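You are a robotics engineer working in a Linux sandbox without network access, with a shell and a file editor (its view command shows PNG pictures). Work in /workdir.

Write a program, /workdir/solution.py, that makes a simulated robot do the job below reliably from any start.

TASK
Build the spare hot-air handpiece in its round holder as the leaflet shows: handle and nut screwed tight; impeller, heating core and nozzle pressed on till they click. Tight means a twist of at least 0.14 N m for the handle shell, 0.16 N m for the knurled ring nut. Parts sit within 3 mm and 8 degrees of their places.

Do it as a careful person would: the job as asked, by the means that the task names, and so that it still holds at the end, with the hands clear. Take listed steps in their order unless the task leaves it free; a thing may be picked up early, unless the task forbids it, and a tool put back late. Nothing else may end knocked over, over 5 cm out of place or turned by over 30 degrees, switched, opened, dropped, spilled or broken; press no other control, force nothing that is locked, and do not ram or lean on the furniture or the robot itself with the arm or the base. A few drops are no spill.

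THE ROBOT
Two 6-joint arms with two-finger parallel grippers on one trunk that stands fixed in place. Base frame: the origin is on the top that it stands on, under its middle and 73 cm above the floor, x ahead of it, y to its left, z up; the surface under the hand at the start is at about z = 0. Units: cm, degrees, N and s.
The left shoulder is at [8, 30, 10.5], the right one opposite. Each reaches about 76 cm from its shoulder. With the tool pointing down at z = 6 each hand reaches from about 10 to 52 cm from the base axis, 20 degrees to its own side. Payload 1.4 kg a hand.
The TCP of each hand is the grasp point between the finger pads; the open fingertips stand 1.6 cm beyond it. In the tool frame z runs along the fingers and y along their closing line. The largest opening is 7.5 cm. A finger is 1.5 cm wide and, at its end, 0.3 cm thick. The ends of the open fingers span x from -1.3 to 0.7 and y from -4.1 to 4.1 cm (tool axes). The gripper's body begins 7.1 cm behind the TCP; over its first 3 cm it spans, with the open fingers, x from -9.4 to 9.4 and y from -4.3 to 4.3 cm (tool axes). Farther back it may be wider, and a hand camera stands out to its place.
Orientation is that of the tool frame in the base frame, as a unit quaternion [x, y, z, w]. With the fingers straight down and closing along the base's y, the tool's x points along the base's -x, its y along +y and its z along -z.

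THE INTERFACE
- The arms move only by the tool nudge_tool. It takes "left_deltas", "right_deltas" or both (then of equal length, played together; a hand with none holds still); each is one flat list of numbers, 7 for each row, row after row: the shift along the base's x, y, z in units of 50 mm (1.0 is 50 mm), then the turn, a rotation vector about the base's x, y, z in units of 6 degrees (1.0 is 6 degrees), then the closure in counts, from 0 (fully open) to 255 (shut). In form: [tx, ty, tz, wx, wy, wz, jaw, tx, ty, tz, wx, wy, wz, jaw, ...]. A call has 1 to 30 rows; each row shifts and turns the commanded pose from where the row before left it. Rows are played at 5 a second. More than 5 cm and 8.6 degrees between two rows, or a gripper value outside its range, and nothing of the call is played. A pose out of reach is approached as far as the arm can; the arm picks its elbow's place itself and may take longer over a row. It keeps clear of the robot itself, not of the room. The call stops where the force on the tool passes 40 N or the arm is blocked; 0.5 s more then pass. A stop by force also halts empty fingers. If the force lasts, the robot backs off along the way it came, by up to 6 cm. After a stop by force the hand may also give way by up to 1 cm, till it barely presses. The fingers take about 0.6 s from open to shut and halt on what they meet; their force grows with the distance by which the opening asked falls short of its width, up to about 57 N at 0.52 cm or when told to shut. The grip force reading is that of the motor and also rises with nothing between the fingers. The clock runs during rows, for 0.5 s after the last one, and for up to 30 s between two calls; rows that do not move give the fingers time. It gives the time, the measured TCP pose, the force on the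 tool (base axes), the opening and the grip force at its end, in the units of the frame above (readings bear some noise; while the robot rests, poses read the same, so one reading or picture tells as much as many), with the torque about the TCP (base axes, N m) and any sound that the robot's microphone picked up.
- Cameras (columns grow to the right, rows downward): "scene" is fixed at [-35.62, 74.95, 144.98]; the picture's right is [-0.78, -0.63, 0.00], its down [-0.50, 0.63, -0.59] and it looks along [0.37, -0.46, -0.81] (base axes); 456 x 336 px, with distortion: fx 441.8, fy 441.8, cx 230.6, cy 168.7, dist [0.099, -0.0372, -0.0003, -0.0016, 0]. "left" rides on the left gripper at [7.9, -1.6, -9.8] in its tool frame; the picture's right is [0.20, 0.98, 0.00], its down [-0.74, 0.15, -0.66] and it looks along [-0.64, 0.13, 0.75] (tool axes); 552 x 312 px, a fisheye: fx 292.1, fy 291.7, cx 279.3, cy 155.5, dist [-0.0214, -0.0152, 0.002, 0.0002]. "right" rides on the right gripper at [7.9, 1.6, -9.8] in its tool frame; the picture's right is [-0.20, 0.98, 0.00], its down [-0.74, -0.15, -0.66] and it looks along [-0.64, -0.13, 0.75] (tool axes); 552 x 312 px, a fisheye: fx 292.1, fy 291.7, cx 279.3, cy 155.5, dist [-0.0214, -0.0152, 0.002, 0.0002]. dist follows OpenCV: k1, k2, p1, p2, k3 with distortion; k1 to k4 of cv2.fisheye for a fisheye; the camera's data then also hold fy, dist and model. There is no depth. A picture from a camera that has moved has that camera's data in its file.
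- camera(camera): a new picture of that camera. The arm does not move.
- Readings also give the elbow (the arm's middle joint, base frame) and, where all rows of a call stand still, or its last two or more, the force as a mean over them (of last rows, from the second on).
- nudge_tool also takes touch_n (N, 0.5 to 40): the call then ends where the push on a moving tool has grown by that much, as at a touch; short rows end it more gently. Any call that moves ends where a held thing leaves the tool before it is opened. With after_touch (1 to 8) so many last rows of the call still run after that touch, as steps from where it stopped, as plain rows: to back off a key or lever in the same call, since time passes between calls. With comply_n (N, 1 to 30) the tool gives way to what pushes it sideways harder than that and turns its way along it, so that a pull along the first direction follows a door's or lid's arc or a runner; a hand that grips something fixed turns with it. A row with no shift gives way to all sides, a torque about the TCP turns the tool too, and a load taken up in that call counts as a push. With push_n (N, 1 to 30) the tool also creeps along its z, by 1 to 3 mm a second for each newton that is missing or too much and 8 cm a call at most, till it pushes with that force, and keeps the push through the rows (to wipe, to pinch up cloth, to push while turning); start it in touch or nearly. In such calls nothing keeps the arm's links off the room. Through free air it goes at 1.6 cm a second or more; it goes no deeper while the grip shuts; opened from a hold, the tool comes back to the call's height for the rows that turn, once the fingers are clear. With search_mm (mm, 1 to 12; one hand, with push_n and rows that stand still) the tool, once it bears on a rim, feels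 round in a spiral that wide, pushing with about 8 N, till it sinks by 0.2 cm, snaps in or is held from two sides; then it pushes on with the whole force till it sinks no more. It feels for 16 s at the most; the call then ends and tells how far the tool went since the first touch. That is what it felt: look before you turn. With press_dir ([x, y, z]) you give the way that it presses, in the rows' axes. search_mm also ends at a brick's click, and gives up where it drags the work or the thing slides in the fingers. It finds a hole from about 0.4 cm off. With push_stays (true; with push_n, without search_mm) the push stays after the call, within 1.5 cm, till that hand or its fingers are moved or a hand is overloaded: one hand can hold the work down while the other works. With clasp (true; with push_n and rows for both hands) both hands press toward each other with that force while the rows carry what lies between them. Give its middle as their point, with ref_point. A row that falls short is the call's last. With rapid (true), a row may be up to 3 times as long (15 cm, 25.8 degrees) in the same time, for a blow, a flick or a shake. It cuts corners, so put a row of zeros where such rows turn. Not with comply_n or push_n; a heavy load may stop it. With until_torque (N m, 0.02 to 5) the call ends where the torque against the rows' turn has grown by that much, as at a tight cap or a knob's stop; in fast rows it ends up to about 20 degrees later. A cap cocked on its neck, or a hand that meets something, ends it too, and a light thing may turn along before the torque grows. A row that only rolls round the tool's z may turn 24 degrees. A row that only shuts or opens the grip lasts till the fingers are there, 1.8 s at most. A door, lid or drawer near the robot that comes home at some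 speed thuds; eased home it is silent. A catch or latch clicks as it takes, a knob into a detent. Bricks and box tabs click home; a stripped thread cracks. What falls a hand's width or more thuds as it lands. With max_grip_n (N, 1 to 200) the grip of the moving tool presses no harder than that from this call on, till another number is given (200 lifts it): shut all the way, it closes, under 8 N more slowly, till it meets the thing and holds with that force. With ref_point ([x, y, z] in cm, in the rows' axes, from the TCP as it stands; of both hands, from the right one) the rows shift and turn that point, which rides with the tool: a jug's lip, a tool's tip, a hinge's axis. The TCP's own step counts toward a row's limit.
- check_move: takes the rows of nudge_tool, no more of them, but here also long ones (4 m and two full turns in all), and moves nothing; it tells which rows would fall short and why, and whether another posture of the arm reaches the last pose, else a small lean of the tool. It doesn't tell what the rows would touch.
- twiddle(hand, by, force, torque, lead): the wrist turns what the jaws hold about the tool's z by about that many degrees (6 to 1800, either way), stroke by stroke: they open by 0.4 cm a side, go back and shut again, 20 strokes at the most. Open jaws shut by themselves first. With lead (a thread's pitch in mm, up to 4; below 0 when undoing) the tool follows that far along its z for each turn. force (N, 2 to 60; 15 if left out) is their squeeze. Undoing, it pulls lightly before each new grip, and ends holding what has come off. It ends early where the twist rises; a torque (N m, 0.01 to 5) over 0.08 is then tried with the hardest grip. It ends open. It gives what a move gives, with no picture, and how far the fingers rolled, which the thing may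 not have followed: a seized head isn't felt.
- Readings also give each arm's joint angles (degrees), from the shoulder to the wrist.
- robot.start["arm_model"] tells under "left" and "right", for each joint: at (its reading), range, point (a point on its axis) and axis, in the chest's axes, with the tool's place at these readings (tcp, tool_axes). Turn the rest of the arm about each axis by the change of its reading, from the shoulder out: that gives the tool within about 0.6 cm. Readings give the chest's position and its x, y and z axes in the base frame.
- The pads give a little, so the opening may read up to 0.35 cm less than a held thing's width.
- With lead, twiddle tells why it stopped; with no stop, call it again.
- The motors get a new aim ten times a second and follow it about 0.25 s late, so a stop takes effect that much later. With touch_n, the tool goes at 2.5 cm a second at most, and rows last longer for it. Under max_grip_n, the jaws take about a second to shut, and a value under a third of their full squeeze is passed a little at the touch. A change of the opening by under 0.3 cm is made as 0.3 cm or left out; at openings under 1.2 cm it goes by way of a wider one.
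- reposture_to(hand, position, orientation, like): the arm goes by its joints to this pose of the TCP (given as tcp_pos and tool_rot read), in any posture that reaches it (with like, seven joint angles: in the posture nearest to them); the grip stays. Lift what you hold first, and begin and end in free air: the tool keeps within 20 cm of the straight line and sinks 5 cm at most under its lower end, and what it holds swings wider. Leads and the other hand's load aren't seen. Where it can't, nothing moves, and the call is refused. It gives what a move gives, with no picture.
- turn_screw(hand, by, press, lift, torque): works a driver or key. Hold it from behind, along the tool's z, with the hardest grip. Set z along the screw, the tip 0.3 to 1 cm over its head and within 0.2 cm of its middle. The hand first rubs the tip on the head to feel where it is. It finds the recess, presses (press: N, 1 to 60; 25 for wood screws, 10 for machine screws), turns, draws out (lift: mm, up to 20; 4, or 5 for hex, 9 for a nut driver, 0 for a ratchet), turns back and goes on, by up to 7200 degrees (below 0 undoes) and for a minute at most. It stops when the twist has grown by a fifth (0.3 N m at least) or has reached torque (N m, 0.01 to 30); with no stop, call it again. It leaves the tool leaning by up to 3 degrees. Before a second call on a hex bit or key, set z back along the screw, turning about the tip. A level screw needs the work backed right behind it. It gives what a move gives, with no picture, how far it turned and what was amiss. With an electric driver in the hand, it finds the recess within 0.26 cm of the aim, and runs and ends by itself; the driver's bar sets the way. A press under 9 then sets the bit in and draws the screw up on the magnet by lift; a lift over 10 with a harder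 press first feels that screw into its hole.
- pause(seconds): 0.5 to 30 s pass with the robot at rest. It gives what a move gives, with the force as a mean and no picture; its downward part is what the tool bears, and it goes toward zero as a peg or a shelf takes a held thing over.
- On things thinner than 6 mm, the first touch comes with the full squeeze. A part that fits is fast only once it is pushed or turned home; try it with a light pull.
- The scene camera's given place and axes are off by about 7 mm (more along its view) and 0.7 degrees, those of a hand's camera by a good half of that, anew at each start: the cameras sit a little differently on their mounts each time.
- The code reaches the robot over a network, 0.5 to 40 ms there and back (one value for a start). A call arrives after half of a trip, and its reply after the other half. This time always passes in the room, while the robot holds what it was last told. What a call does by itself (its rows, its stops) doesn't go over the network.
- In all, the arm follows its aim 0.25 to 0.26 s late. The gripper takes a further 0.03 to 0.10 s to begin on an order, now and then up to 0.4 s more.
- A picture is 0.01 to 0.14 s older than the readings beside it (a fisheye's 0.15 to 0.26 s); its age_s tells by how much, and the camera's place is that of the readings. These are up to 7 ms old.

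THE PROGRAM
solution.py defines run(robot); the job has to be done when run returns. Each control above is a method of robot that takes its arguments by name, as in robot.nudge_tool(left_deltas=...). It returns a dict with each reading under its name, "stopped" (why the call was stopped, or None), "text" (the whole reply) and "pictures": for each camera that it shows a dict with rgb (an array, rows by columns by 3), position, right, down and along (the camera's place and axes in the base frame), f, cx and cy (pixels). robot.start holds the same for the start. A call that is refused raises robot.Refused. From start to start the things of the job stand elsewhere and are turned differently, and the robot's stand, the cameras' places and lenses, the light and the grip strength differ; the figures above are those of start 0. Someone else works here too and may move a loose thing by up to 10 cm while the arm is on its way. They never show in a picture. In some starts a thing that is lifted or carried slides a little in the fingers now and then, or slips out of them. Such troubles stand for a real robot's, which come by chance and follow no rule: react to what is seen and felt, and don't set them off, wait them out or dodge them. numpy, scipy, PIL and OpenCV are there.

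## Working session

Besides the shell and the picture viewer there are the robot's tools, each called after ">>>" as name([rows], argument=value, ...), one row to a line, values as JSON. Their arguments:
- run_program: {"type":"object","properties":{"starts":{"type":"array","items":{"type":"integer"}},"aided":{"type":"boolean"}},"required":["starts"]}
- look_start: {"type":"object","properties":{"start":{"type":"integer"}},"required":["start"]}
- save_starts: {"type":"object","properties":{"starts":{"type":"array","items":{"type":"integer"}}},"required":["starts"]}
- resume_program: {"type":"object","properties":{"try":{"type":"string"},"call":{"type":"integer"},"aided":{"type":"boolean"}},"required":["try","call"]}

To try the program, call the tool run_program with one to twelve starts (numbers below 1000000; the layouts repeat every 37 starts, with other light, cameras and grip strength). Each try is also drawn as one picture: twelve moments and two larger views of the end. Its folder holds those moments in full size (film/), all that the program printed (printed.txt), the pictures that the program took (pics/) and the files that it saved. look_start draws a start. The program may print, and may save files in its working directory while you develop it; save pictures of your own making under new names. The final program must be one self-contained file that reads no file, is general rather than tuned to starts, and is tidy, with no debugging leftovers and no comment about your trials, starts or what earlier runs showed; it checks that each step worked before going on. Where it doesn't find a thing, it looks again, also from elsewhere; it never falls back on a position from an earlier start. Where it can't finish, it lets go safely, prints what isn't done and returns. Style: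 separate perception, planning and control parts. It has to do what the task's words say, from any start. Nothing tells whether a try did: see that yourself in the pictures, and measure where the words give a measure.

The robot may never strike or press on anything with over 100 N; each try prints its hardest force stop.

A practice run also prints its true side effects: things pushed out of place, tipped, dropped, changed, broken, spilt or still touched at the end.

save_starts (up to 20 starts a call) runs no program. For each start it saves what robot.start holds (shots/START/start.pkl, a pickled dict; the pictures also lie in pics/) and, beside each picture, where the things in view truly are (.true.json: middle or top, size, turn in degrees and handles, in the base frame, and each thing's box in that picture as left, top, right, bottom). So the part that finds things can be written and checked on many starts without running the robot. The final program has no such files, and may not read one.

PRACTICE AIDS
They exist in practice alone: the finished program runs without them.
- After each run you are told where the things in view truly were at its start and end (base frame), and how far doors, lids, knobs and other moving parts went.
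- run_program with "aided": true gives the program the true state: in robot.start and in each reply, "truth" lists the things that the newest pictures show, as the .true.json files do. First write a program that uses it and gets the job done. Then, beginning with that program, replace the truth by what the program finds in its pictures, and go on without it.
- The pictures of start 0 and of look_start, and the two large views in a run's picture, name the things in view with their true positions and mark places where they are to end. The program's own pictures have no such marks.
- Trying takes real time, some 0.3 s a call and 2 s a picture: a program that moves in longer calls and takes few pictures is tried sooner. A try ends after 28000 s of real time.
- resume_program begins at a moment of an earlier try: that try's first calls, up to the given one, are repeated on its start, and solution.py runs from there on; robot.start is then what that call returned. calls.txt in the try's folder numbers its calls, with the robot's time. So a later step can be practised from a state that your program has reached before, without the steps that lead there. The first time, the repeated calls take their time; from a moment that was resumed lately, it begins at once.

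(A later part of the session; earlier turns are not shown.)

```bash
cd /workdir; ls; ls runs | tail -20; cat runs/014_start1/log.txt | tail -80
```

```text
dev
pics
runs
shots
solution.py
src
start0
view
002_start1
003_start1
004_start1
006_start1
007_start38
008_start1
009_start0
009_start12
009_start3
009_start5
010_start1
010_start3
011_start1
012_start1
013_start1
014_start1
STROKES 3.2417184843899376 left 9 [ 0.48  0.13 -0.87] [32.38  3.81 12.21]
  stroke 0 0 turned -38.7 F [0.6 0.  0.8] T [-0.08 -0.01  0.21] grip 8 8.5 handle [33.0, 3.9, 10.4] yaw 45.0 tilt 0 | drum [32.0, 4.0, 2.8] yaw -93.0 tilt 0
  stroke 0 1 turned -40.2 F [-1.5  0.2 -0.4] T [ 0.02 -0.01  0.16] grip 8 9.8 handle [33.0, 4.1, 10.4] yaw 45.0 tilt 1 | drum [32.0, 4.0, 2.8] yaw -92.0 tilt 1
  stroke 0 2 turned -39.8 F [-1.7  0.1  0.1] T [ 0.04 -0.08  0.26] grip 8 9.3 handle [33.1, 3.9, 10.4] yaw 45.0 tilt 0 | drum [32.0, 4.0, 2.8] yaw -93.0 tilt 0
  stroke 1 0 turned -38.9 F [-0.9 -0.1  1.1] T [0.   0.04 0.21] grip 12 10.2 handle [33.1, 3.9, 10.4] yaw 45.0 tilt 1 | drum [32.0, 4.0, 2.8] yaw -93.0 tilt 1
  stroke 1 1 turned -39.6 F [-1.   0.7 -0.2] T [-0.04  0.05  0.17] grip 12 11.0 handle [33.0, 3.8, 10.4] yaw 45.0 tilt 1 | drum [32.0, 4.0, 2.8] yaw -93.0 tilt 1
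  stroke 1 2 turned -40.2 F [-1.3 -0.3 -0.1] T [ 0.02 -0.05  0.2 ] grip 12 11.7 handle [33.0, 3.9, 10.4] yaw 45.0 tilt 0 | drum [32.0, 4.0, 2.8] yaw -93.0 tilt 0
  stroke 2 0 turned -38.2 F [ 0.4 -1.1 -0.2] T [-0.01  0.02  0.35] grip 20 16.4 handle [33.0, 3.9, 10.4] yaw 45.0 tilt 0 | drum [32.0, 4.0, 2.8] yaw -93.0 tilt 0
  stroke 2 1 turned -40.1 F [-0.7  0.1 -1.4] T [-0.07  0.05  0.28] grip 20 18.7 handle [33.0, 3.9, 10.4] yaw 45.0 tilt 0 | drum [32.0, 4.0, 2.8] yaw -93.0 tilt 0
  stroke 2 2 turned -39.9 F [-0.9 -0.2  0.8] T [-0.02 -0.01  0.35] grip 20 19.1 handle [33.0, 3.9, 10.4] yaw 45.0 tilt 0 | drum [32.0, 4.0, 2.8] yaw -93.0 tilt 0
  stroke 3 0 turned -37.1 F [ 1.  -1.9  0.2] T [0.02 0.   0.44] grip 25 23.5 handle [33.0, 4.0, 10.4] yaw 45.0 tilt 0 | drum [32.0, 4.0, 2.8] yaw -93.0 tilt 0
  stroke 3 1 turned -40.0 F [-1.   0.2 -1.4] T [-0.09 -0.03  0.44] grip 25 24.4 handle [33.0, 4.0, 10.4] yaw 45.0 tilt 0 | drum [32.0, 4.0, 2.8] yaw -93.0 tilt 0
  stroke 3 2 turned -39.4 F [-1.3  0.8  0.5] T [-0.06  0.1   0.53] grip 25 25.1 handle [32.9, 3.9, 10.4] yaw 44.0 tilt 1 | drum [32.0, 4.0, 2.8] yaw -93.0 tilt 0
  stroke 4 0 turned -36.8 F [ 0.3 -1.9  0.4] T [0.07 0.04 0.52] grip 32 30.3 handle [33.0, 4.0, 10.4] yaw 45.0 tilt 0 | drum [32.0, 4.0, 2.8] yaw -93.0 tilt 0
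  stroke 4 1 turned -39.4 F [-0.7 -0.8  0. ] T [-0.02  0.    0.59] grip 32 30.7 handle [33.0, 3.9, 10.4] yaw 44.0 tilt 0 | drum [32.0, 4.0, 2.8] yaw -93.0 tilt 0
  stroke 4 2 turned -40.4 F [-0.5 -1.2  0.5] T [-0.03  0.02  0.65] grip 32 31.3 handle [32.9, 4.0, 10.4] yaw 44.0 tilt 0 | drum [32.0, 4.0, 2.8] yaw -93.0 tilt 0
  stroke 5 0 turned -37.0 F [-0.3 -1.7  1. ] T [0.06 0.04 0.58] grip 40 35.6 handle [33.0, 3.9, 10.4] yaw 44.0 tilt 0 | drum [32.0, 4.0, 2.8] yaw -93.0 tilt 0
  stroke 5 1 turned -39.2 F [-0.2 -0.6 -1.1] T [-0.02 -0.03  0.62] grip 40 35.8 handle [33.0, 4.0, 10.4] yaw 44.0 tilt 0 | drum [32.0, 4.0, 2.8] yaw -93.0 tilt 0
  stroke 5 2 turned -40.5 F [-1.3 -0.4 -0.1] T [-0.03 -0.01  0.7 ] grip 40 35.6 handle [33.0, 4.0, 10.4] yaw 44.0 tilt 0 | drum [32.0, 4.0, 2.8] yaw -93.0 tilt 0
  stroke 6 0 turned -36.0 F [ 0.4 -2.   0.4] T [0.03 0.06 0.63] grip 60 51.0 handle [32.9, 4.0, 10.4] yaw 44.0 tilt 1 | drum [32.0, 4.0, 2.8] yaw -93.0 tilt 1
  stroke 6 1 turned -40.3 F [-0.3 -2.6  0. ] T [-0.09 -0.13  0.72] grip 60 52.4 handle [32.8, 4.2, 10.5] yaw 45.0 tilt 2 | drum [31.9, 4.0, 2.9] yaw -93.0 tilt 2
  stroke 6 2 turned -41.5 F [-1.2 -3.  -0.1] T [-0.03  0.05  0.62] grip 60 52.0 handle [32.8, 4.4, 10.5] yaw 45.0 tilt 3 | drum [31.9, 4.0, 2.9] yaw -92.0 tilt 3
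```

```bash
cd /workdir; wc -l src/*.py dev/*.py; cat src/a_geometry.py
```

```text
   370 src/a_geometry.py
   375 src/b_perception.py
   343 src/d_planning.py
   124 src/e_control.py
   101 src/f_job.py
    66 dev/aid.py
    35 dev/ba1.py
    31 dev/base.py
    40 dev/base2.py
    12 dev/cam.py
    14 dev/crops.py
    12 dev/e1.py
    23 dev/e2.py
    27 dev/err1.py
    29 dev/fing.py
    14 dev/fing2.py
    46 dev/fing3.py
   161 dev/fit0.py
    13 dev/h1.py
    18 dev/k1.py
    34 dev/kin.py
    16 dev/leaf.py
    39 dev/lib.py
    40 dev/m0.py
    47 dev/m1.py
    13 dev/mk.py
     5 dev/mont.py
    35 dev/p1.py
    24 dev/sh1.py
    51 dev/sh2.py
    13 dev/show.py
    24 dev/t.py
    11 dev/tab.py
  2206 total
"""Builds the spare hot-air handpiece in its holder, step by step as the leaflet shows.

The file has four parts: geometry (the robot and the parts), perception, planning and control.
Lengths are in cm, angles in radians unless a name says otherwise, poses are 4 x 4 matrices in the base frame.
"""
import functools
import itertools
from collections import namedtuple

import cv2
import numpy as np
from scipy.optimize import least_squares
from scipy.sparse.csgraph import dijkstra
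from scipy.spatial import ConvexHull
from scipy.spatial.transform import Rotation

# ======================================================================================================================
# Geometry: poses, the arms, the hands and the parts
# ======================================================================================================================

DEG = np.pi / 180
EX, EY, EZ = np.eye(3)
SIDES = ("left", "right")


def unit(v):
    return v / (np.linalg.norm(v, axis=-1, keepdims=True) + 1e-12)


def wrap(angle):
    return (angle + np.pi) % (2 * np.pi) - np.pi


def heading(angle):
    return np.stack([np.cos(angle), np.sin(angle), np.zeros_like(angle, dtype=float)], -1)


def azimuth(v):
    return np.arctan2(v[..., 1], v[..., 0])


def turn(rotvec):
    return Rotation.from_rotvec(rotvec).as_matrix()


def rotvec_of(matrix):
    return Rotation.from_matrix(matrix).as_rotvec()


def about(axis, angle):
    """Rotation matrices about a base axis (0, 1 or 2), for one angle or many."""
    i, j = (axis + 1) % 3, (axis + 2) % 3
    m = np.zeros(np.shape(angle) + (3, 3))
    m[..., axis, axis] = 1
    m[..., i, i] = m[..., j, j] = np.cos(angle)
    m[..., j, i] = np.sin(angle)
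    m[..., i, j] = -m[..., j, i]
    return m


def make_pose(position=(0, 0, 0), rotation=np.eye(3)):
    position, rotation = np.asarray(position, float), np.asarray(rotation, float)
    pose = np.zeros(np.broadcast_shapes(position.shape[:-1], rotation.shape[:-2]) + (4, 4))
    pose[..., :3, :3], pose[..., :3, 3], pose[..., 3, 3] = rotation, position, 1
    return pose


def inverse(pose):
    back = np.swapaxes(pose[..., :3, :3], -1, -2)
    return make_pose(-(back @ pose[..., :3, 3:])[..., 0], back)


def to_world(pose, points):
    return points @ np.swapaxes(pose[..., :3, :3], -1, -2) + pose[..., None, :3, 3]


def to_local(pose, points):
    return (points - pose[:3, 3]) @ pose[:3, :3]


def shifted(pose, shift):
    return make_pose(pose[..., :3, 3] + shift, pose[..., :3, :3])


def nudged(pose, twist):
    """The pose shifted by twist[:3] and turned about its own origin by twist[3:], both in base axes."""
    return make_pose(pose[:3, 3] + twist[:3], turn(twist[3:]) @ pose[:3, :3])


def twist_between(a, b):
    return np.r_[b[:3, 3] - a[:3, 3], rotvec_of(b[:3, :3] @ a[:3, :3].T)]


def swing(a, b):
    """The smallest rotation that takes the unit vector a to b."""
    axis = np.cross(a, b)
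    if np.linalg.norm(axis) < 1e-9:
        return np.eye(3) if a @ b > 0 else turn(np.pi * unit(np.cross(a, [0.3, 0.9, 0.1])))
    return turn(unit(axis) * np.arctan2(np.linalg.norm(axis), a @ b))


def angle_between(a, b):
    return np.arccos(np.clip(unit(a) @ unit(b), -1, 1))


TOOL_DOWN = np.diag([-1.0, 1.0, -1.0])


class Chain:
    """One arm as its motors see it: a base turn, three parallel pitch joints, a sideways tilt and a roll."""

    USED = [0, 1, 3, 4, 5, 6]
    ZERO_DEG = np.array([0, 0, 90, 90, 90, 0.0])
    AXES = np.array([EZ, EY, EY, EY, EX, EZ])

    def __init__(self, model, chest):
        points, axes = np.array(model["point"])[self.USED] + chest, unit(np.array(model["axis"])[self.USED])
        tcp = np.array(model["tcp"]) + chest
        for i, angle in enumerate((self.ZERO_DEG - np.array(model["at"])[self.USED]) * DEG):
            r = turn(axes[i] * angle)
            points[i + 1:], axes[i + 1:] = (points[i + 1:] - points[i]) @ r.T + points[i], axes[i + 1:] @ r.T
            tcp = r @ (tcp - points[i]) + points[i]
        sign = np.sign((axes * self.AXES).sum(1))
        self.limits = np.sort(sign[:, None] * (np.array(model["range"])[self.USED] - self.ZERO_DEG[:, None]), 1) * DEG
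        self.base = points[0] * [1, 1, 0]
        wrist = np.array([points[3, 0], 0, points[4, 2]])
        flat = [1, 0, 1]
        self.links = np.diff([self.base * flat, points[1] * flat, points[2] * flat, points[3] * flat, wrist, wrist,
                              tcp * flat], axis=0)

    def frames(self, q):
        """The frames that the six joints carry, and the tool's pose last; shape (..., 7, 4, 4)."""
        q = np.asarray(q)
        rotation, position, out = np.eye(3), self.base, []
        for i, axis in enumerate((2, 1, 1, 1, 0, 2)):
            rotation = rotation @ about(axis, q[..., i])
            out.append(make_pose(position, rotation))
            position = position + rotation @ self.links[i]
        return np.stack(out + [make_pose(position, rotation @ TOOL_DOWN)], -3)

    def tool(self, q):
        return self.frames(q)[..., 6, :, :]

    @classmethod
    def axes_of(cls, frames):
        return (frames[..., :6, :3, :3] @ cls.AXES[..., None])[..., 0]

    def solve(self, pose):
        """Joint angles for tool poses; a pose beyond the arm's length gives a straight elbow."""
        rotation = pose[..., :3, :3] @ TOOL_DOWN
        wrist = pose[..., :3, 3] - rotation @ self.links[5] - self.base
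        q1 = azimuth(wrist)
        m = about(2, -q1) @ rotation
        pitch = np.arctan2(m[..., 0, 2], m[..., 2, 2])
        q5, q6 = np.arcsin(np.clip(-m[..., 1, 2], -1, 1)), np.arctan2(m[..., 1, 0], m[..., 1, 1])
        x = np.hypot(wrist[..., 0], wrist[..., 1]) - self.links[0, 0] - self.links[3, 2] * np.sin(pitch)
        z = wrist[..., 2] - self.links[0, 2] - self.links[3, 2] * np.cos(pitch)
        upper, fore = np.linalg.norm(self.links[1:3], axis=1)
        lean_upper, lean_fore = np.arctan2(self.links[1:3, 0], self.links[1:3, 2])
        bend = np.arccos(np.clip((x * x + z * z - upper ** 2 - fore ** 2) / (2 * upper * fore), -1, 1))
        q2 = np.arctan2(x, z) - np.arctan2(fore * np.sin(bend), upper + fore * np.cos(bend)) - lean_upper
        q3 = bend + lean_upper - lean_fore
        return np.stack([q1, q2, q3, wrap(pitch - q2 - q3), q5, q6], -1)

    def room(self, q):
        """How far the joint nearest to an end of its range is from it; a nearly straight elbow counts as an end."""
        low = np.maximum(self.limits[:, 0], [-np.inf, -np.inf, -62 * DEG, -np.inf, -np.inf, -np.inf])
        return np.minimum(q - low, self.limits[:, 1] - q).min(-1)


def box_corners(x, y, z):
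    return np.array(list(itertools.product(x, y, z)), float)


class Hull:
    """A convex piece of the hand: its faces hide things, points on its skin are checked for collisions."""

    def __init__(self, corners, spacing):
        self.corners = np.array(corners, float)
        hull = ConvexHull(self.corners)
        self.planes = np.unique(hull.equations.round(5), axis=0)
        skin = []
        for triangle in self.corners[hull.simplices]:
            n = int(np.ceil(np.linalg.norm(triangle - np.roll(triangle, 1, 0), axis=1).max() / (spacing / 2)))
            weights = np.array([(i, j, n - i - j) for i in range(n + 1) for j in range(n + 1 - i)]) / n
            skin.extend(weights @ triangle)
        kept = self.corners
        for point in skin:
            if np.linalg.norm(kept - point, axis=1).min() > spacing * 0.8:
                kept = np.vstack([kept, point])
        self.skin = kept

    def hides(self, eye, points, margin):
        """Whether the straight lines from the eye to the points pass through the hull, grown by margin."""
        at_eye = self.planes[:, :3] @ eye + self.planes[:, 3] - margin
        rate = (points - eye) @ self.planes[:, :3].T
        cross = -at_eye / np.where(np.abs(rate) < 1e-9, 1e-9, rate)
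        return np.where(rate < 0, cross, 0).max(1) < np.minimum(np.where(rate >= 0, cross, 1).min(1), 1)


# A finger in tool axes, with y counted outward from its pad.
FINGER_TIP = Hull([(0.58, 0, 1.58), (-0.67, 0, 1.55), (0.62, 0.24, 1.6), (-0.67, 0.24, 1.55), (0.58, 0.1, -1),
                   (0.6, 0.72, -1), (-2.85, 0.1, -1), (-2.85, 0.72, -1)], 0.5)
FINGER_ROOT = Hull([(0.58, 0.1, -1), (0.6, 0.72, -1), (-2.85, 0.1, -1), (-2.85, 0.72, -1), (0.7, 2.25, -4.9),
                    (-6.3, 2.25, -4.9), (0.7, 2.5, -7.2), (0.6, 0.3, -7.2), (-8.6, 0.3, -7.2), (-8.6, 2.5, -7.2)], 1.3)
FINGER_EDGES = {"outer": [((0.66, 0.21, 1.6), (0.6, 0.715, -1.0)), ((0.6, 0.715, -1.0), (0.68, 2.23, -4.9))],
                "far": [((-0.67, -0.025, 1.51), (-5.17, 0.19, -3.7)), ((0.54, -0.03, 1.55), (-0.67, -0.025, 1.51))],
                "near": [((0.54, -0.03, 1.55), (0.515, 0.3, -5.3))]}
HAND_BODY = Hull(box_corners((-9.4, 0.9), (-4.6, 4.6), (-6.6, -10)), 2.0)
HAND_WRIST = Hull([(3.1 * np.cos(a) - 4.4, 3.1 * np.sin(a), z) for a in np.arange(8) * np.pi / 4 for z in (-9, -20)], 2.5)
CAMERA_HEAD = {side: Hull(box_corners((6.6, 9.8), (y - 1.9, y + 1.9), (-8.6, -12.6)), 1.8)
               for side, y in zip(SIDES, (-1.6, 1.6))}
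CAMERA_STALK = Hull(box_corners((-2, 8), (-1, 1), (-10.6, -12.6)), 2.0)
CAMERA_MOUNT = {side: make_pose((7.865, -1.643 * s, -9.813), Rotation.from_matrix(
    [[0.203 * s, -0.7387, -0.6428], [0.9792, 0.1528 * s, 0.1336 * s], [-0.0005 * s, -0.6565, 0.7543]]).as_matrix())
    for side, s in zip(SIDES, (1, -1))}
OPEN_GAP = 7.5


def finger_frames(gap):
    """From a finger's own axes to the tool's; the second finger is the mirror image of the first."""
    return [make_pose((0, s * gap / 2, 0), np.diag([1, s, 1])) for s in (1, -1)]


class Block:
    """A box, given by the pose of its middle and its half sizes."""

    def __init__(self, pose, half):
        self.pose, self.half = pose, np.array(half, float)

    def distance(self, points):
        beyond = np.abs(to_local(self.pose, points)) - self.half
        return np.linalg.norm(np.maximum(beyond, 0), axis=-1) + np.minimum(beyond.max(-1), 0)


class Shape:
    """A solid of revolution about z, from a profile of (radius, height) corners.

    A part that is not quite round has a block on it, and marks: further edges, as points and tangents.
    """

    CELL = 0.02

    def __init__(self, profile, block=None, marks=None):
        self.profile, self.block, self.marks = np.array(profile, float), block, marks
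        self.radius, self.height = self.profile.max(0)
        wide = self.radius if block is None else np.linalg.norm((np.abs(block.pose[:3, 3]) + block.half)[:2])
        self.reach = np.hypot(wide, self.height / 2)
        solid = np.zeros((int(self.height / self.CELL) + 12, int(self.radius / self.CELL) + 8), np.uint8)
        cv2.fillPoly(solid, [np.round((self.profile / self.CELL + (0, 5)) * 16).astype(np.int32)], 1, shift=4)
        self.solid = cv2.erode(solid, np.ones((3, 3), np.uint8), borderValue=1).astype(bool)
        self.apart = cv2.distanceTransform(1 - solid, cv2.DIST_L2, 5) * self.CELL

    def distance(self, points):
        cell = np.stack([points[..., 2] / self.CELL + 5, np.hypot(points[..., 0], points[..., 1]) / self.CELL], -1)
        inside = np.clip(cell, 0, np.array(self.apart.shape) - 1)
        index = np.round(inside).astype(int)
        distance = np.hypot(self.apart[index[..., 0], index[..., 1]], np.linalg.norm(cell - inside, axis=-1) * self.CELL)
        return distance if self.block is None else np.minimum(distance, self.block.distance(points))

    def skin(self):
        """Points on the outside, about a centimetre apart."""
        spokes = heading(np.arange(10) * np.pi / 5)
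        heights = np.linspace(0, self.height, int(self.height / 1.3) + 2)
        points = [self.radius_at(h - 0.1, h + 0.1) * spokes + h * EZ for h in heights]
        if self.block is not None:
            points.append(to_world(self.block.pose, box_corners(*[(-1, 1)] * 3) * self.block.half))
        return np.vstack(points)

    def hides(self, eye, points):
        """Whether the solid lies between the eye and the points (all in its own frame)."""
        ray = unit(eye - points)
        a = (ray[:, :2] ** 2).sum(1) + 1e-9
        b = (points[:, :2] * ray[:, :2]).sum(1) / a
        root = np.sqrt(np.maximum(b * b - ((points[:, :2] ** 2).sum(1) - self.radius ** 2) / a, 0))
        ends = (np.array([0, self.height]) - points[:, 2:]) / (ray[:, 2:] + 1e-9)
        near = np.maximum(np.maximum(-b - root, ends.min(1)), 0.03)
        far = np.minimum(np.minimum(-b + root, ends.max(1)), np.linalg.norm(eye - points, axis=1))
        hidden = far > near
        steps = near[hidden, None] + (far - near)[hidden, None] * np.linspace(0, 1, 48) ** 1.3
        p = points[hidden, None] + steps[..., None] * ray[hidden, None]
        rows = np.clip(p[..., 2] / self.CELL + 5.5, 0, len(self.solid) - 1).astype(int)
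        columns = np.minimum(np.hypot(p[..., 0], p[..., 1]) / self.CELL + 0.5, self.solid.shape[1] - 1).astype(int)
        hidden[hidden] = self.solid[rows, columns].any(1)
        return hidden

    def outline(self, eye, step):
        """Points and tangents on the rims and side contours that the eye can see."""
        points, tangents = [], []
        for before, (r, h), after in zip(np.roll(self.profile, 1, 0), self.profile, np.roll(self.profile, -1, 0)):
            if r < 0.1:
                continue
            dr, dh = after - (r, h)
            if (r - before[0]) * dh - (h - before[1]) * dr > -1e-9 or dh > 0.3:
                count = max(8, int(2 * np.pi * r / step))
                spokes = heading(np.arange(count) * 2 * np.pi / count)
                points.append(r * spokes + h * EZ)
                tangents.append(spokes @ about(2, np.pi / 2).T)
            cosine = (r + dr / dh * (eye[2] - h)) / (np.hypot(eye[0], eye[1]) + 1e-9) if dh > 0.3 else 1
            if abs(cosine) < 1:
                count = max(2, int(dh / step))
                share = (np.arange(count)[:, None] + 0.5) / count
                for spoke in heading(azimuth(eye) + np.array([1, -1]) * np.arccos(cosine)):
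                    points.append((r + share * dr) * spoke + (h + share * dh) * EZ)
                    tangents.append(np.tile(unit(dr * spoke + dh * EZ), (count, 1)))
        if self.marks is not None:
            every = max(1, int(step / 0.2))
            points.append(self.marks[0][::every])
            tangents.append(self.marks[1][::every])
        points, tangents = np.vstack(points), np.vstack(tangents)
        seen = ~self.hides(eye, points)
        return points[seen], tangents[seen]

    def radius_at(self, low, high):
        """The largest radius between two heights."""
        rows = self.solid[max(int(low / self.CELL) + 5, 0):max(int(high / self.CELL) + 6, 1)]
        return (np.flatnonzero(rows.any(0)).max() + 1) * self.CELL if rows.any() else 0.0


def tube(outer, inner, height, chamfer=0.12):
    return [(inner + chamfer, 0), (outer, 0), (outer, height), (inner + chamfer, height), (inner, height - chamfer),
            (inner, chamfer)]


PLATE_HALF, PLATE_TOP, BOLT_OFFSET, BOLT_RADIUS = 5.2, 0.8, 4.2, 0.42
BOLTS = box_corners((-BOLT_OFFSET, BOLT_OFFSET), (-BOLT_OFFSET, BOLT_OFFSET), (PLATE_TOP + 0.03,))


def holder_marks():
    """The edges of the holder's plate and of its four bolt heads."""
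    along = np.arange(-4.2, 4.21, 0.2)[:, None]
    spokes, sides = heading(np.arange(15) * 2 * np.pi / 15), heading(np.arange(4) * np.pi / 2)
    quarter = about(2, np.pi / 2)
    points = [PLATE_HALF * s + along * (quarter @ s) + PLATE_TOP * EZ for s in sides]
    tangents = [np.tile(quarter @ s, (len(along), 1)) for s in sides]
    return (np.vstack(points + [bolt + BOLT_RADIUS * spokes for bolt in BOLTS]),
            np.vstack(tangents + [spokes @ quarter.T] * 4))


STUB_HEIGHT, STUB_RADIUS = 1.2, 0.52


def stub_marks():
    """The two sides of the drum's cable stub, as seen from above."""
    points = box_corners(np.arange(2.9, 4.2, 0.1), (-STUB_RADIUS, STUB_RADIUS), (STUB_HEIGHT,))
    return np.vstack([points[::2], points[1::2]]), np.tile(EX, (len(points), 1))


PROFILES = {
    "holder": [(2.7, 0.8), (3.38, 0.8), (3.38, 2.8), (2.9, 2.8), (2.7, 2.58)],
    "drum": [(0, 0), (2.64, 0), (2.64, 3.15), (2.44, 3.15), (2.44, 3.88), (2.36, 4.0), (2.24, 4.0), (2.2, 0.4),
             (1.55, 0.4), (1.55, 1.42), (1.37, 1.42), (1.22, 1.27), (1.22, 0.4), (0, 0.4)],
    "motor": [(0, 0), (1.19, 0), (1.19, 3.96), (0.42, 4.0), (0.2, 4.05), (0.19, 5.2), (0, 5.2)],
    "damper": [(1.37, 0), (1.95, 0), (2.1, 0.15), (2.1, 2.65), (1.95, 2.8), (1.37, 2.8), (1.22, 2.65), (1.22, 0.15)],
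    "impeller": [(0.2, 0), (1.95, 0), (1.95, 1.4), (1.47, 1.4), (1.47, 0.2), (0.5, 0.2), (0.5, 1.4), (0.2, 1.4)],
    "handle": [(2.55, 0), (2.82, 0), (2.83, 3.4), (2.1, 4.65), (1.7, 4.65), (1.7, 11.2), (1.63, 11.3), (1.63, 12.2),
               (0.3, 12.2), (0.3, 13.1), (0, 13.1), (0, 4), (2.5, 3)],
    "sleeve": tube(2.11, 1.72, 5.0),
    "trim": tube(2.2, 1.72, 1.2),
    "core": [(0.35, 0), (1.01, 0), (1.01, 1.0), (0.7, 1.0), (0.7, 6.3), (0.58, 6.4), (0, 6.4), (0, 1), (0.35, 1)],
    "mica": [(0.74, 0), (1.0, 0), (1.0, 5.0), (0.74, 5.0)],
    "barrel": [(1.06, 0), (1.62, 0), (1.62, 0.2), (1.28, 0.2), (1.28, 7.37), (1.06, 7.4)],
    "insulator": [(1.32, 0), (1.62, 0), (1.62, 0.8), (1.32, 0.8)],
    "nut": [(1.7, 0), (2.13, 0), (2.14, 2.42), (1.92, 2.7), (1.32, 2.7), (1.32, 2.2), (1.7, 2.2)],
    "guard": tube(1.68, 1.32, 3.2, 0.1),
    "nozzle": [(1.35, 0), (1.55, 0), (1.55, 1.35), (0.38, 2.6), (0.38, 3.7), (0, 3.7), (0, 2.2), (1.35, 1.2)],
}
EXTRAS = {"holder": (Block(make_pose((0, 0, PLATE_TOP / 2)), (PLATE_HALF, PLATE_HALF, PLATE_TOP / 2)), holder_marks()),
          "drum": (Block(make_pose((3.6, 0, STUB_HEIGHT)), (1.05, STUB_RADIUS, STUB_RADIUS)), stub_marks())}
SHAPES = {name: Shape(profile, *EXTRAS.get(name, ())) for name, profile in PROFILES.items()}
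```

```bash
cd /workdir; cat src/b_perception.py
```

```text
# ======================================================================================================================
# Perception: pictures, the fit of outlines to their edges, and the arms' calibration
# ======================================================================================================================

class Calibration:
    """How an arm's true pose follows from its readings.

    The values: six joint offsets, a shift and a tilt of the base, the camera's seat, and four joints' sag per cm of lever.
    """

    USUAL = np.r_[np.zeros(17), np.array([0.005, 0.01, 0.035, 0.07]) * DEG]
    SPREAD = np.r_[np.full(6, 2.5 * DEG), np.full(3, 1.0), np.full(2, 0.7 * DEG), np.full(3, 0.3), np.full(3, 0.3 * DEG),
                   np.array([0.01, 0.015, 0.015, 0.04]) * DEG]
    HAND_MASS = np.array([[-3.0, 0, -10]])

    def __init__(self, chain, side):
        self.chain, self.side, self.values = chain, side, self.USUAL.copy()

    @property
    def footing(self):
        tilt = turn(np.r_[self.values[9:11], 0])
        return make_pose(self.chain.base - tilt @ self.chain.base + self.values[6:9], tilt)

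    @property
    def mount(self):
        return nudged(CAMERA_MOUNT[self.side], self.values[11:17])

    def levers(self, q):
        """The lever of the hand's weight about each joint."""
        frames = self.chain.frames(q)
        arms = to_world(frames[..., 6, :, :], self.HAND_MASS) - frames[..., :6, :3, 3]
        return (np.cross(arms, -EZ) * Chain.axes_of(frames)).sum(-1)

    def offsets(self, q):
        return self.values[:6] + np.r_[0, self.values[17:], 0] * self.levers(q)

    def frames(self, q):
        return self.footing @ self.chain.frames(q + self.offsets(q))

    def tool(self, q):
        return self.frames(q)[..., 6, :, :]

    def solve(self, pose):
        """The joint readings at which the tool truly has this pose."""
        q = self.chain.solve(inverse(self.footing) @ pose)
        return q - self.offsets(q - self.offsets(q))

    def jacobian(self, q, point):
        """The twist about a point that rides with the camera, for a change of each of the values."""
        frames = self.frames(q)
        axes = np.vstack([Chain.axes_of(frames), np.eye(3)[:2]])
        pivots = np.vstack([frames[:6, :3, 3], frames[[0, 0], :3, 3]])
        jacobian = np.zeros((6, len(self.values)))
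        jacobian[:, [0, 1, 2, 3, 4, 5, 9, 10]] = np.vstack([np.cross(axes, point - pivots).T, axes.T])
        jacobian[:3, 6:9] = np.eye(3)
        jacobian[:3, 11:14] = jacobian[3:, 14:17] = frames[6, :3, :3]
        jacobian[:, 17:] = jacobian[:, 1:5] * self.levers(q)[1:5]
        return jacobian


class Body:
    """A thing with its estimated pose, the pose it is expected in, and how far off that may be."""

    def __init__(self, name, pose):
        self.name, self.shape, self.pose = name, SHAPES[name], pose
        self.expect(0.1, 0.1 * DEG)

    @property
    def axis(self):
        return self.pose[:3, 2]

    @property
    def foot(self):
        return self.pose[:3, 3]

    @property
    def middle(self):
        return self.at(self.shape.height / 2)

    def at(self, height):
        return self.foot + self.axis * height

    def expect(self, shift, tilt, spin=1e-3, axes=np.eye(3), pivot=None, parent=None):
        """Sets the prior: spreads of the pivot's shift and of the tilt along these axes, and of the spin.

        With a parent (another body, or the picture of the hand that holds it) the expected pose rides with that.
        """
        self.parent, self.expected = parent, self.pose if parent is None else inverse(parent.pose) @ self.pose
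        lever = np.zeros(3) if pivot is None else pivot - self.foot
        rows = np.zeros((7, 6))
        rows[:3] = np.hstack([axes.T, np.cross(lever, axes.T)]) / np.reshape(shift, (-1, 1))
        rows[3:6, 3:] = axes.T @ (np.eye(3) - np.outer(self.axis, self.axis)) / np.reshape(tilt, (-1, 1))
        rows[6, 3:] = self.axis / spin
        self.stiffness = rows.T @ rows
        return self

    def add_prior(self, normal):
        terms, expected = [(self, np.eye(6))], self.expected
        if self.parent is not None:
            expected, carried = self.parent.pose @ expected, np.eye(6)
            carried[:3, 3:] = np.cross(self.foot - self.parent.pose[:3, 3], np.eye(3))
            terms.append((self.parent, -carried))
        normal.add(terms, twist_between(self.pose, expected), self.stiffness)

    def distance(self, points):
        return self.shape.distance(to_local(self.pose, points))


class Picture:
    """A hand camera's picture, with the joint readings at that moment and the hands that may hide things in it."""

    PLAY = np.r_[np.full(3, 0.05), np.full(3, 0.12 * DEG)]

    def __init__(self, data, calibration, gap, slack=0.0, other_hand=None):
        self.calibration, self.gap, self.other_hand = calibration, gap, other_hand
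        self.rgb = data["rgb"]
        self.smooth = cv2.GaussianBlur(self.rgb.astype(np.float32), (0, 0), 0.6)
        self.focal, self.centre = np.array([data["f"], data["fy"]]), np.array([data["cx"], data["cy"]])
        self.lens = np.r_[np.array(data["dist"])[::-1], 1]
        axes = Rotation.from_matrix(np.array([data["right"], data["down"], data["along"]]).T).as_matrix()
        self.q = calibration.chain.solve(make_pose(data["position"], axes) @ inverse(CAMERA_MOUNT[calibration.side])) + slack
        self.play = np.zeros(6)
        self.refresh()

    def refresh(self):
        self.pose = nudged(self.calibration.tool(self.q) @ self.calibration.mount, self.play)
        self.tool = self.pose @ inverse(self.calibration.mount)
        self.eye = self.pose[:3, 3]

    def project(self, points, camera=None):
        p = to_local(self.pose if camera is None else camera, points)
        off_axis = np.hypot(p[..., 0], p[..., 1]) + 1e-9
        angle = np.minimum(np.arctan2(off_axis, p[..., 2]), 1.4)
        return p[..., :2] * (angle * np.polyval(self.lens, angle * angle) / off_axis)[..., None] * self.focal + self.centre

    def rays(self, pixels):
        p = (pixels - self.centre) / self.focal
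        bent = np.linalg.norm(p, axis=-1, keepdims=True) + 1e-9
        angle = bent
        for _ in range(6):
            angle = bent / np.polyval(self.lens, angle * angle)
        return np.concatenate([p / bent * np.sin(angle), np.cos(angle)], -1) @ self.pose[:3, :3].T

    def on_level(self, pixels, height):
        """Where the rays through these pixels meet a level plane."""
        rays = self.rays(pixels)
        return self.eye + rays * (height - self.eye[2]) / np.minimum(rays[..., 2:], -1e-3)

    def contains(self, pixels, border=3):
        size = np.array(self.rgb.shape[1::-1])
        inside = ((pixels > border) & (pixels < size - 1 - border)).all(-1)
        return inside & (np.linalg.norm(pixels - self.centre, axis=-1) < 1.0 * self.focal[0])

    def hidden_by_hands(self, points):
        hidden = hand_hides(self.tool, self.gap, self.eye, points, 0.08)
        if self.other_hand is not None:
            calibration, q, gap = self.other_hand
            hidden |= hand_hides(calibration.tool(q), gap, self.eye, points, 0.15, calibration.side)
        return hidden

    def sample(self, pixels, image=None):
        grid = np.atleast_3d(pixels if pixels.ndim == 3 else pixels[None]).astype(np.float32)
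        values = cv2.remap(self.smooth if image is None else image, grid, None, cv2.INTER_LINEAR,
                           borderMode=cv2.BORDER_REPLICATE)
        return values if pixels.ndim == 3 else values[0]

    def edge_profile(self, pixels, normals, reach):
        """Steps along the normals and the contrast across them there; contrast along them counts against it."""
        steps = np.arange(-reach - 0.5, reach + 0.75, 0.5)
        along = normals[:, ::-1] * (-1, 1)
        left, middle, right = (self.sample((pixels + k * along)[:, None] + steps[:, None] * normals[:, None])
                               for k in (-1, 0, 1))
        mean = (left + middle + right) / 3
        across = np.linalg.norm(mean[:, 2:] - mean[:, :-2], axis=2)
        lengthwise = np.linalg.norm(left - right, axis=2)[:, 1:-1] / 2
        scale = np.sqrt(mean[:, 1:-1].mean(2) + 25) / 2.2
        return steps[1:-1], across, np.maximum(across - lengthwise, 0) / scale

    def match(self, pixels, normals, width):
        """For each outline point, the distance to the likeliest edge along its normal, and that edge's worth (0 to 1)."""
        steps, across, contrast = self.edge_profile(pixels, normals, max(np.ceil(2 * width), 2))
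        peak = (across[:, 1:-1] >= across[:, :-2]) & (across[:, 1:-1] > across[:, 2:])
        score = peak * (contrast / (contrast + 1.5))[:, 1:-1] * np.exp(-0.5 * (steps[1:-1] / width) ** 2)
        i, k = np.arange(len(pixels)), score.argmax(1) + 1
        a, b, c = across[i, k - 1], across[i, k], across[i, k + 1]
        distance = steps[k] + 0.5 * np.clip(0.5 * (a - c) / np.minimum(a - 2 * b + c, -1e-6), -0.5, 0.5)
        return distance, (score.max(1) > 0.01) * contrast[i, k] ** 2 / (contrast[i, k] ** 2 + 1)


def hand_hides(tool, gap, eye, points, margin, whole_side=None):
    """Whether a hand stands between the eye and the points; with a side, its wrist and camera count too."""
    pieces = [(hull, tool @ frame, grow) for frame in finger_frames(gap)
              for hull, grow in ((FINGER_TIP, margin), (FINGER_ROOT, margin + 0.08))] + [(HAND_BODY, tool, margin + 0.2)]
    if whole_side:
        pieces += [(hull, tool, margin) for hull in (HAND_WRIST, CAMERA_STALK, CAMERA_HEAD[whole_side])]
    hidden = np.zeros(len(points), bool)
    for hull, pose, grow in pieces:
        hidden |= hull.hides(to_local(pose, eye), to_local(pose, points), grow)
    return hidden


class Outline:
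    """The points of a body's outline that a picture should show."""

    def __init__(self, picture, body, others=()):
        self.picture, self.body = picture, body
        distance = np.linalg.norm(body.middle - picture.eye)
        reach = body.shape.reach / distance
        self.points = self.tangents = np.zeros((0, 3))
        self.count = self.possible = 0
        if not picture.contains(picture.project(body.middle), -reach * 330) and reach < 0.3:
            if angle_between(body.middle - picture.eye, picture.pose[:3, 2]) > 1.0 + reach:
                return
        local, tangents = body.shape.outline(to_local(body.pose, picture.eye), max(0.2, distance / 75))
        points = to_world(body.pose, local)
        seen = picture.contains(picture.project(points))
        seen[seen] = ~picture.hidden_by_hands(points[seen])
        for other in others:
            span = reach + other.shape.reach / np.linalg.norm(other.middle - picture.eye)
            if other is not body and seen.any() and angle_between(other.middle - picture.eye, body.middle - picture.eye) < span:
                seen[seen] = ~other.shape.hides(to_local(other.pose, picture.eye), to_local(other.pose, points[seen]))
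        self.points, self.tangents, self.count, self.possible = local[seen], tangents[seen], seen.sum(), len(seen)

    def place(self, pose=None):
        """The points in the base frame, their pixels, and the outline's normals in the picture."""
        pose = self.body.pose if pose is None else pose
        points = to_world(pose, self.points)
        pixels = self.picture.project(points)
        along = unit(self.picture.project(points + 0.01 * self.tangents @ pose[:3, :3].T) - pixels)
        return points, pixels, along[:, ::-1] * (-1, 1)

    def support(self):
        """The share of the outline that lies on edges."""
        distance, worth = self.picture.match(*self.place()[1:], 1.0)
        return float(np.mean(worth * np.exp(-(distance / 1.2) ** 2)))


def outlines_of(pictures, bodies, others=()):
    found = (Outline(picture, body, list(bodies) + list(others)) for picture in pictures for body in bodies)
    return [outline for outline in found if outline.count >= 8]


def slopes(picture, points, pixels, normals, camera=None):
    """How far each outline point moves along its normal (pixels) for a shift of one cm along each axis."""
    return np.stack([((picture.project(points + 1e-3 * e, camera) - pixels) * normals).sum(1) for e in np.eye(3)], 1) * 1e3


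def finger_outline(gap, eye):
    """Points and tangents, in tool axes, on the edges of the fingers that stand out against the background."""
    points, tangents = [], []
    for frame in finger_frames(gap):
        inward = -to_local(frame, eye)[1]
        kinds = ["outer"] + ["far"] * bool(inward > 0.6) + ["near"] * bool(inward < -0.3)
        for a, b in (np.array(edge) for kind in kinds for edge in FINGER_EDGES[kind]):
            share = np.linspace(0.1, 0.85, int(np.linalg.norm(b - a) * 3) + 1)[:, None]
            points.append(to_world(frame, a + share * (b - a)))
            tangents.append(np.tile(frame[:3, :3] @ unit(b - a), (len(share), 1)))
    return np.vstack(points), np.vstack(tangents)


class Normal:
    """The normal equations of one least-squares step, over blocks of unknowns that belong to objects."""

    def __init__(self, blocks):
        self.slots, size = {}, 0
        for owner, length in blocks:
            self.slots[id(owner)], size = np.arange(size, size + length), size + length
        self.matrix, self.vector = np.zeros((size, size)), np.zeros(size)

    def add(self, terms, residual, weight):
        terms = [(self.slots[id(owner)], jacobian) for owner, jacobian in terms if id(owner) in self.slots]
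        if terms:
            slots, jacobian = np.concatenate([t[0] for t in terms]), np.hstack([t[1] for t in terms])
            weighted = jacobian.T @ weight if weight.ndim == 2 else jacobian.T * weight
            self.matrix[np.ix_(slots, slots)] += weighted @ jacobian
            self.vector[slots] += weighted @ residual

    def solve(self):
        step = np.linalg.solve(self.matrix, self.vector)
        return lambda owner: step[self.slots[id(owner)]]

    def covariance(self, owner):
        slots = self.slots[id(owner)]
        return np.linalg.inv(self.matrix)[np.ix_(slots, slots)]


def edge_weight(distance, worth, width):
    """The weight of an edge point; neighbours along an outline share much of their error."""
    return worth / (1 + (distance / (0.6 * width)) ** 2) / (0.7 * width) ** 2


def adjust(pictures, free, fixed=(), widths=(3, 2, 1.5, 1, 1), calibrate=False, play=1.0, others=()):
    """Moves the free bodies, the cameras within their play and, if asked, the calibrations until outlines lie on edges."""
    calibrations = list({id(p.calibration): p.calibration for p in pictures}.values()) if calibrate else []
    bodies, normal, outlines = list(free) + list(fixed), None, []
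    for n, width in enumerate(widths):
        if n % 2 == 0:
            outlines = outlines_of(pictures, bodies, others)
        normal = Normal([(c, len(c.values)) for c in calibrations] + [(x, 6) for x in list(free) + list(pictures) * (play > 0)])
        for outline in outlines:
            picture, body = outline.picture, outline.body
            points, pixels, normals = outline.place()
            distance, worth = picture.match(pixels, normals, width)
            slope = slopes(picture, points, pixels, normals)
            by_camera = -np.hstack([slope, np.cross(points - picture.eye, slope)])
            terms = [(body, np.hstack([slope, np.cross(points - body.foot, slope)])), (picture, by_camera)]
            if calibrate:
                terms.append((picture.calibration, by_camera @ picture.calibration.jacobian(picture.q, picture.eye)))
            normal.add(terms, distance, edge_weight(distance, worth, width))
        for picture in pictures if calibrate else ():
            add_finger_edges(normal, picture, min(width, 2), 3 / len(pictures))
        apply_step(normal, pictures, free, calibrations, play)
    return normal


def add_finger_edges(normal, picture, width, share):
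    mount = picture.calibration.mount
    points, tangents = finger_outline(picture.gap, mount[:3, 3])
    pixels = picture.project(points, mount)
    normals = unit(picture.project(points + 0.01 * tangents, mount) - pixels)[:, ::-1] * (-1, 1)
    distance, worth = picture.match(pixels, normals, width)
    slope = slopes(picture, points, pixels, normals, mount)
    jacobian = np.zeros((len(points), len(picture.calibration.values)))
    jacobian[:, 11:17] = -np.hstack([slope, np.cross(points - mount[:3, 3], slope)])
    normal.add([(picture.calibration, jacobian)], distance, share * edge_weight(distance, worth, width))


def apply_step(normal, pictures, free, calibrations, play):
    """Adds the priors to the normal equations, solves them and moves everything by the result."""
    for calibration in calibrations:
        normal.add([(calibration, np.eye(len(calibration.values)))], calibration.USUAL - calibration.values,
                   calibration.SPREAD ** -2.0)
    for picture in pictures if play else ():
        normal.add([(picture, np.eye(6))], -picture.play, (play * Picture.PLAY) ** -2.0)
    for body in free:
        body.add_prior(normal)
    step = normal.solve()
    for calibration in calibrations:
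        calibration.values = calibration.values + step(calibration)
    for picture in pictures:
        picture.play = picture.play + (step(picture) if play else 0)
        picture.refresh()
    for body in free:
        body.pose = nudged(body.pose, step(body))


def find_camera_seat(pictures):
    """A first value for the camera's seat on the hand: where the fingers' edges lie in all of these pictures."""
    calibration = pictures[0].calibration
    field = np.mean([edge_field(picture.smooth, 1.5) for picture in pictures], 0)
    nominal = CAMERA_MOUNT[calibration.side]
    points, tangents = finger_outline(pictures[0].gap, nominal[:3, 3])
    best = np.zeros(3)
    for span in (0.9, 0.15):
        shifts = best + box_corners(*[np.linspace(-span, span, 19)] * 3)
        pixels = pictures[0].project(points - shifts[:, None], nominal)
        along = unit(pictures[0].project(points - shifts[:, None] + 0.01 * tangents, nominal) - pixels)
        best = shifts[(pictures[0].sample(pixels, field) * double_angle(along[..., ::-1] * (-1, 1))).sum((1, 2)).argmax()]
    calibration.values[11:14] = best
    for picture in pictures:
        picture.refresh()


def double_angle(normals):
    return np.stack([normals[..., 0] ** 2 - normals[..., 1] ** 2, 2 * normals[..., 0] * normals[..., 1]], -1)


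def edge_field(image, blur):
    """Per pixel, the direction across the local edge as a doubled angle, with a length of 0 (flat) to 1 (a clear edge)."""
    gx, gy = cv2.Sobel(image, -1, 1, 0) / 8, cv2.Sobel(image, -1, 0, 1) / 8
    xx, xy, yy = (gx * gx).sum(2), (gx * gy).sum(2), (gy * gy).sum(2)
    field = np.dstack([xx - yy, 2 * xy]) / (xx + yy + 0.25 * (image.mean(2) + 25))[..., None]
    return cv2.GaussianBlur(field, (0, 0), blur) if blur else field
```

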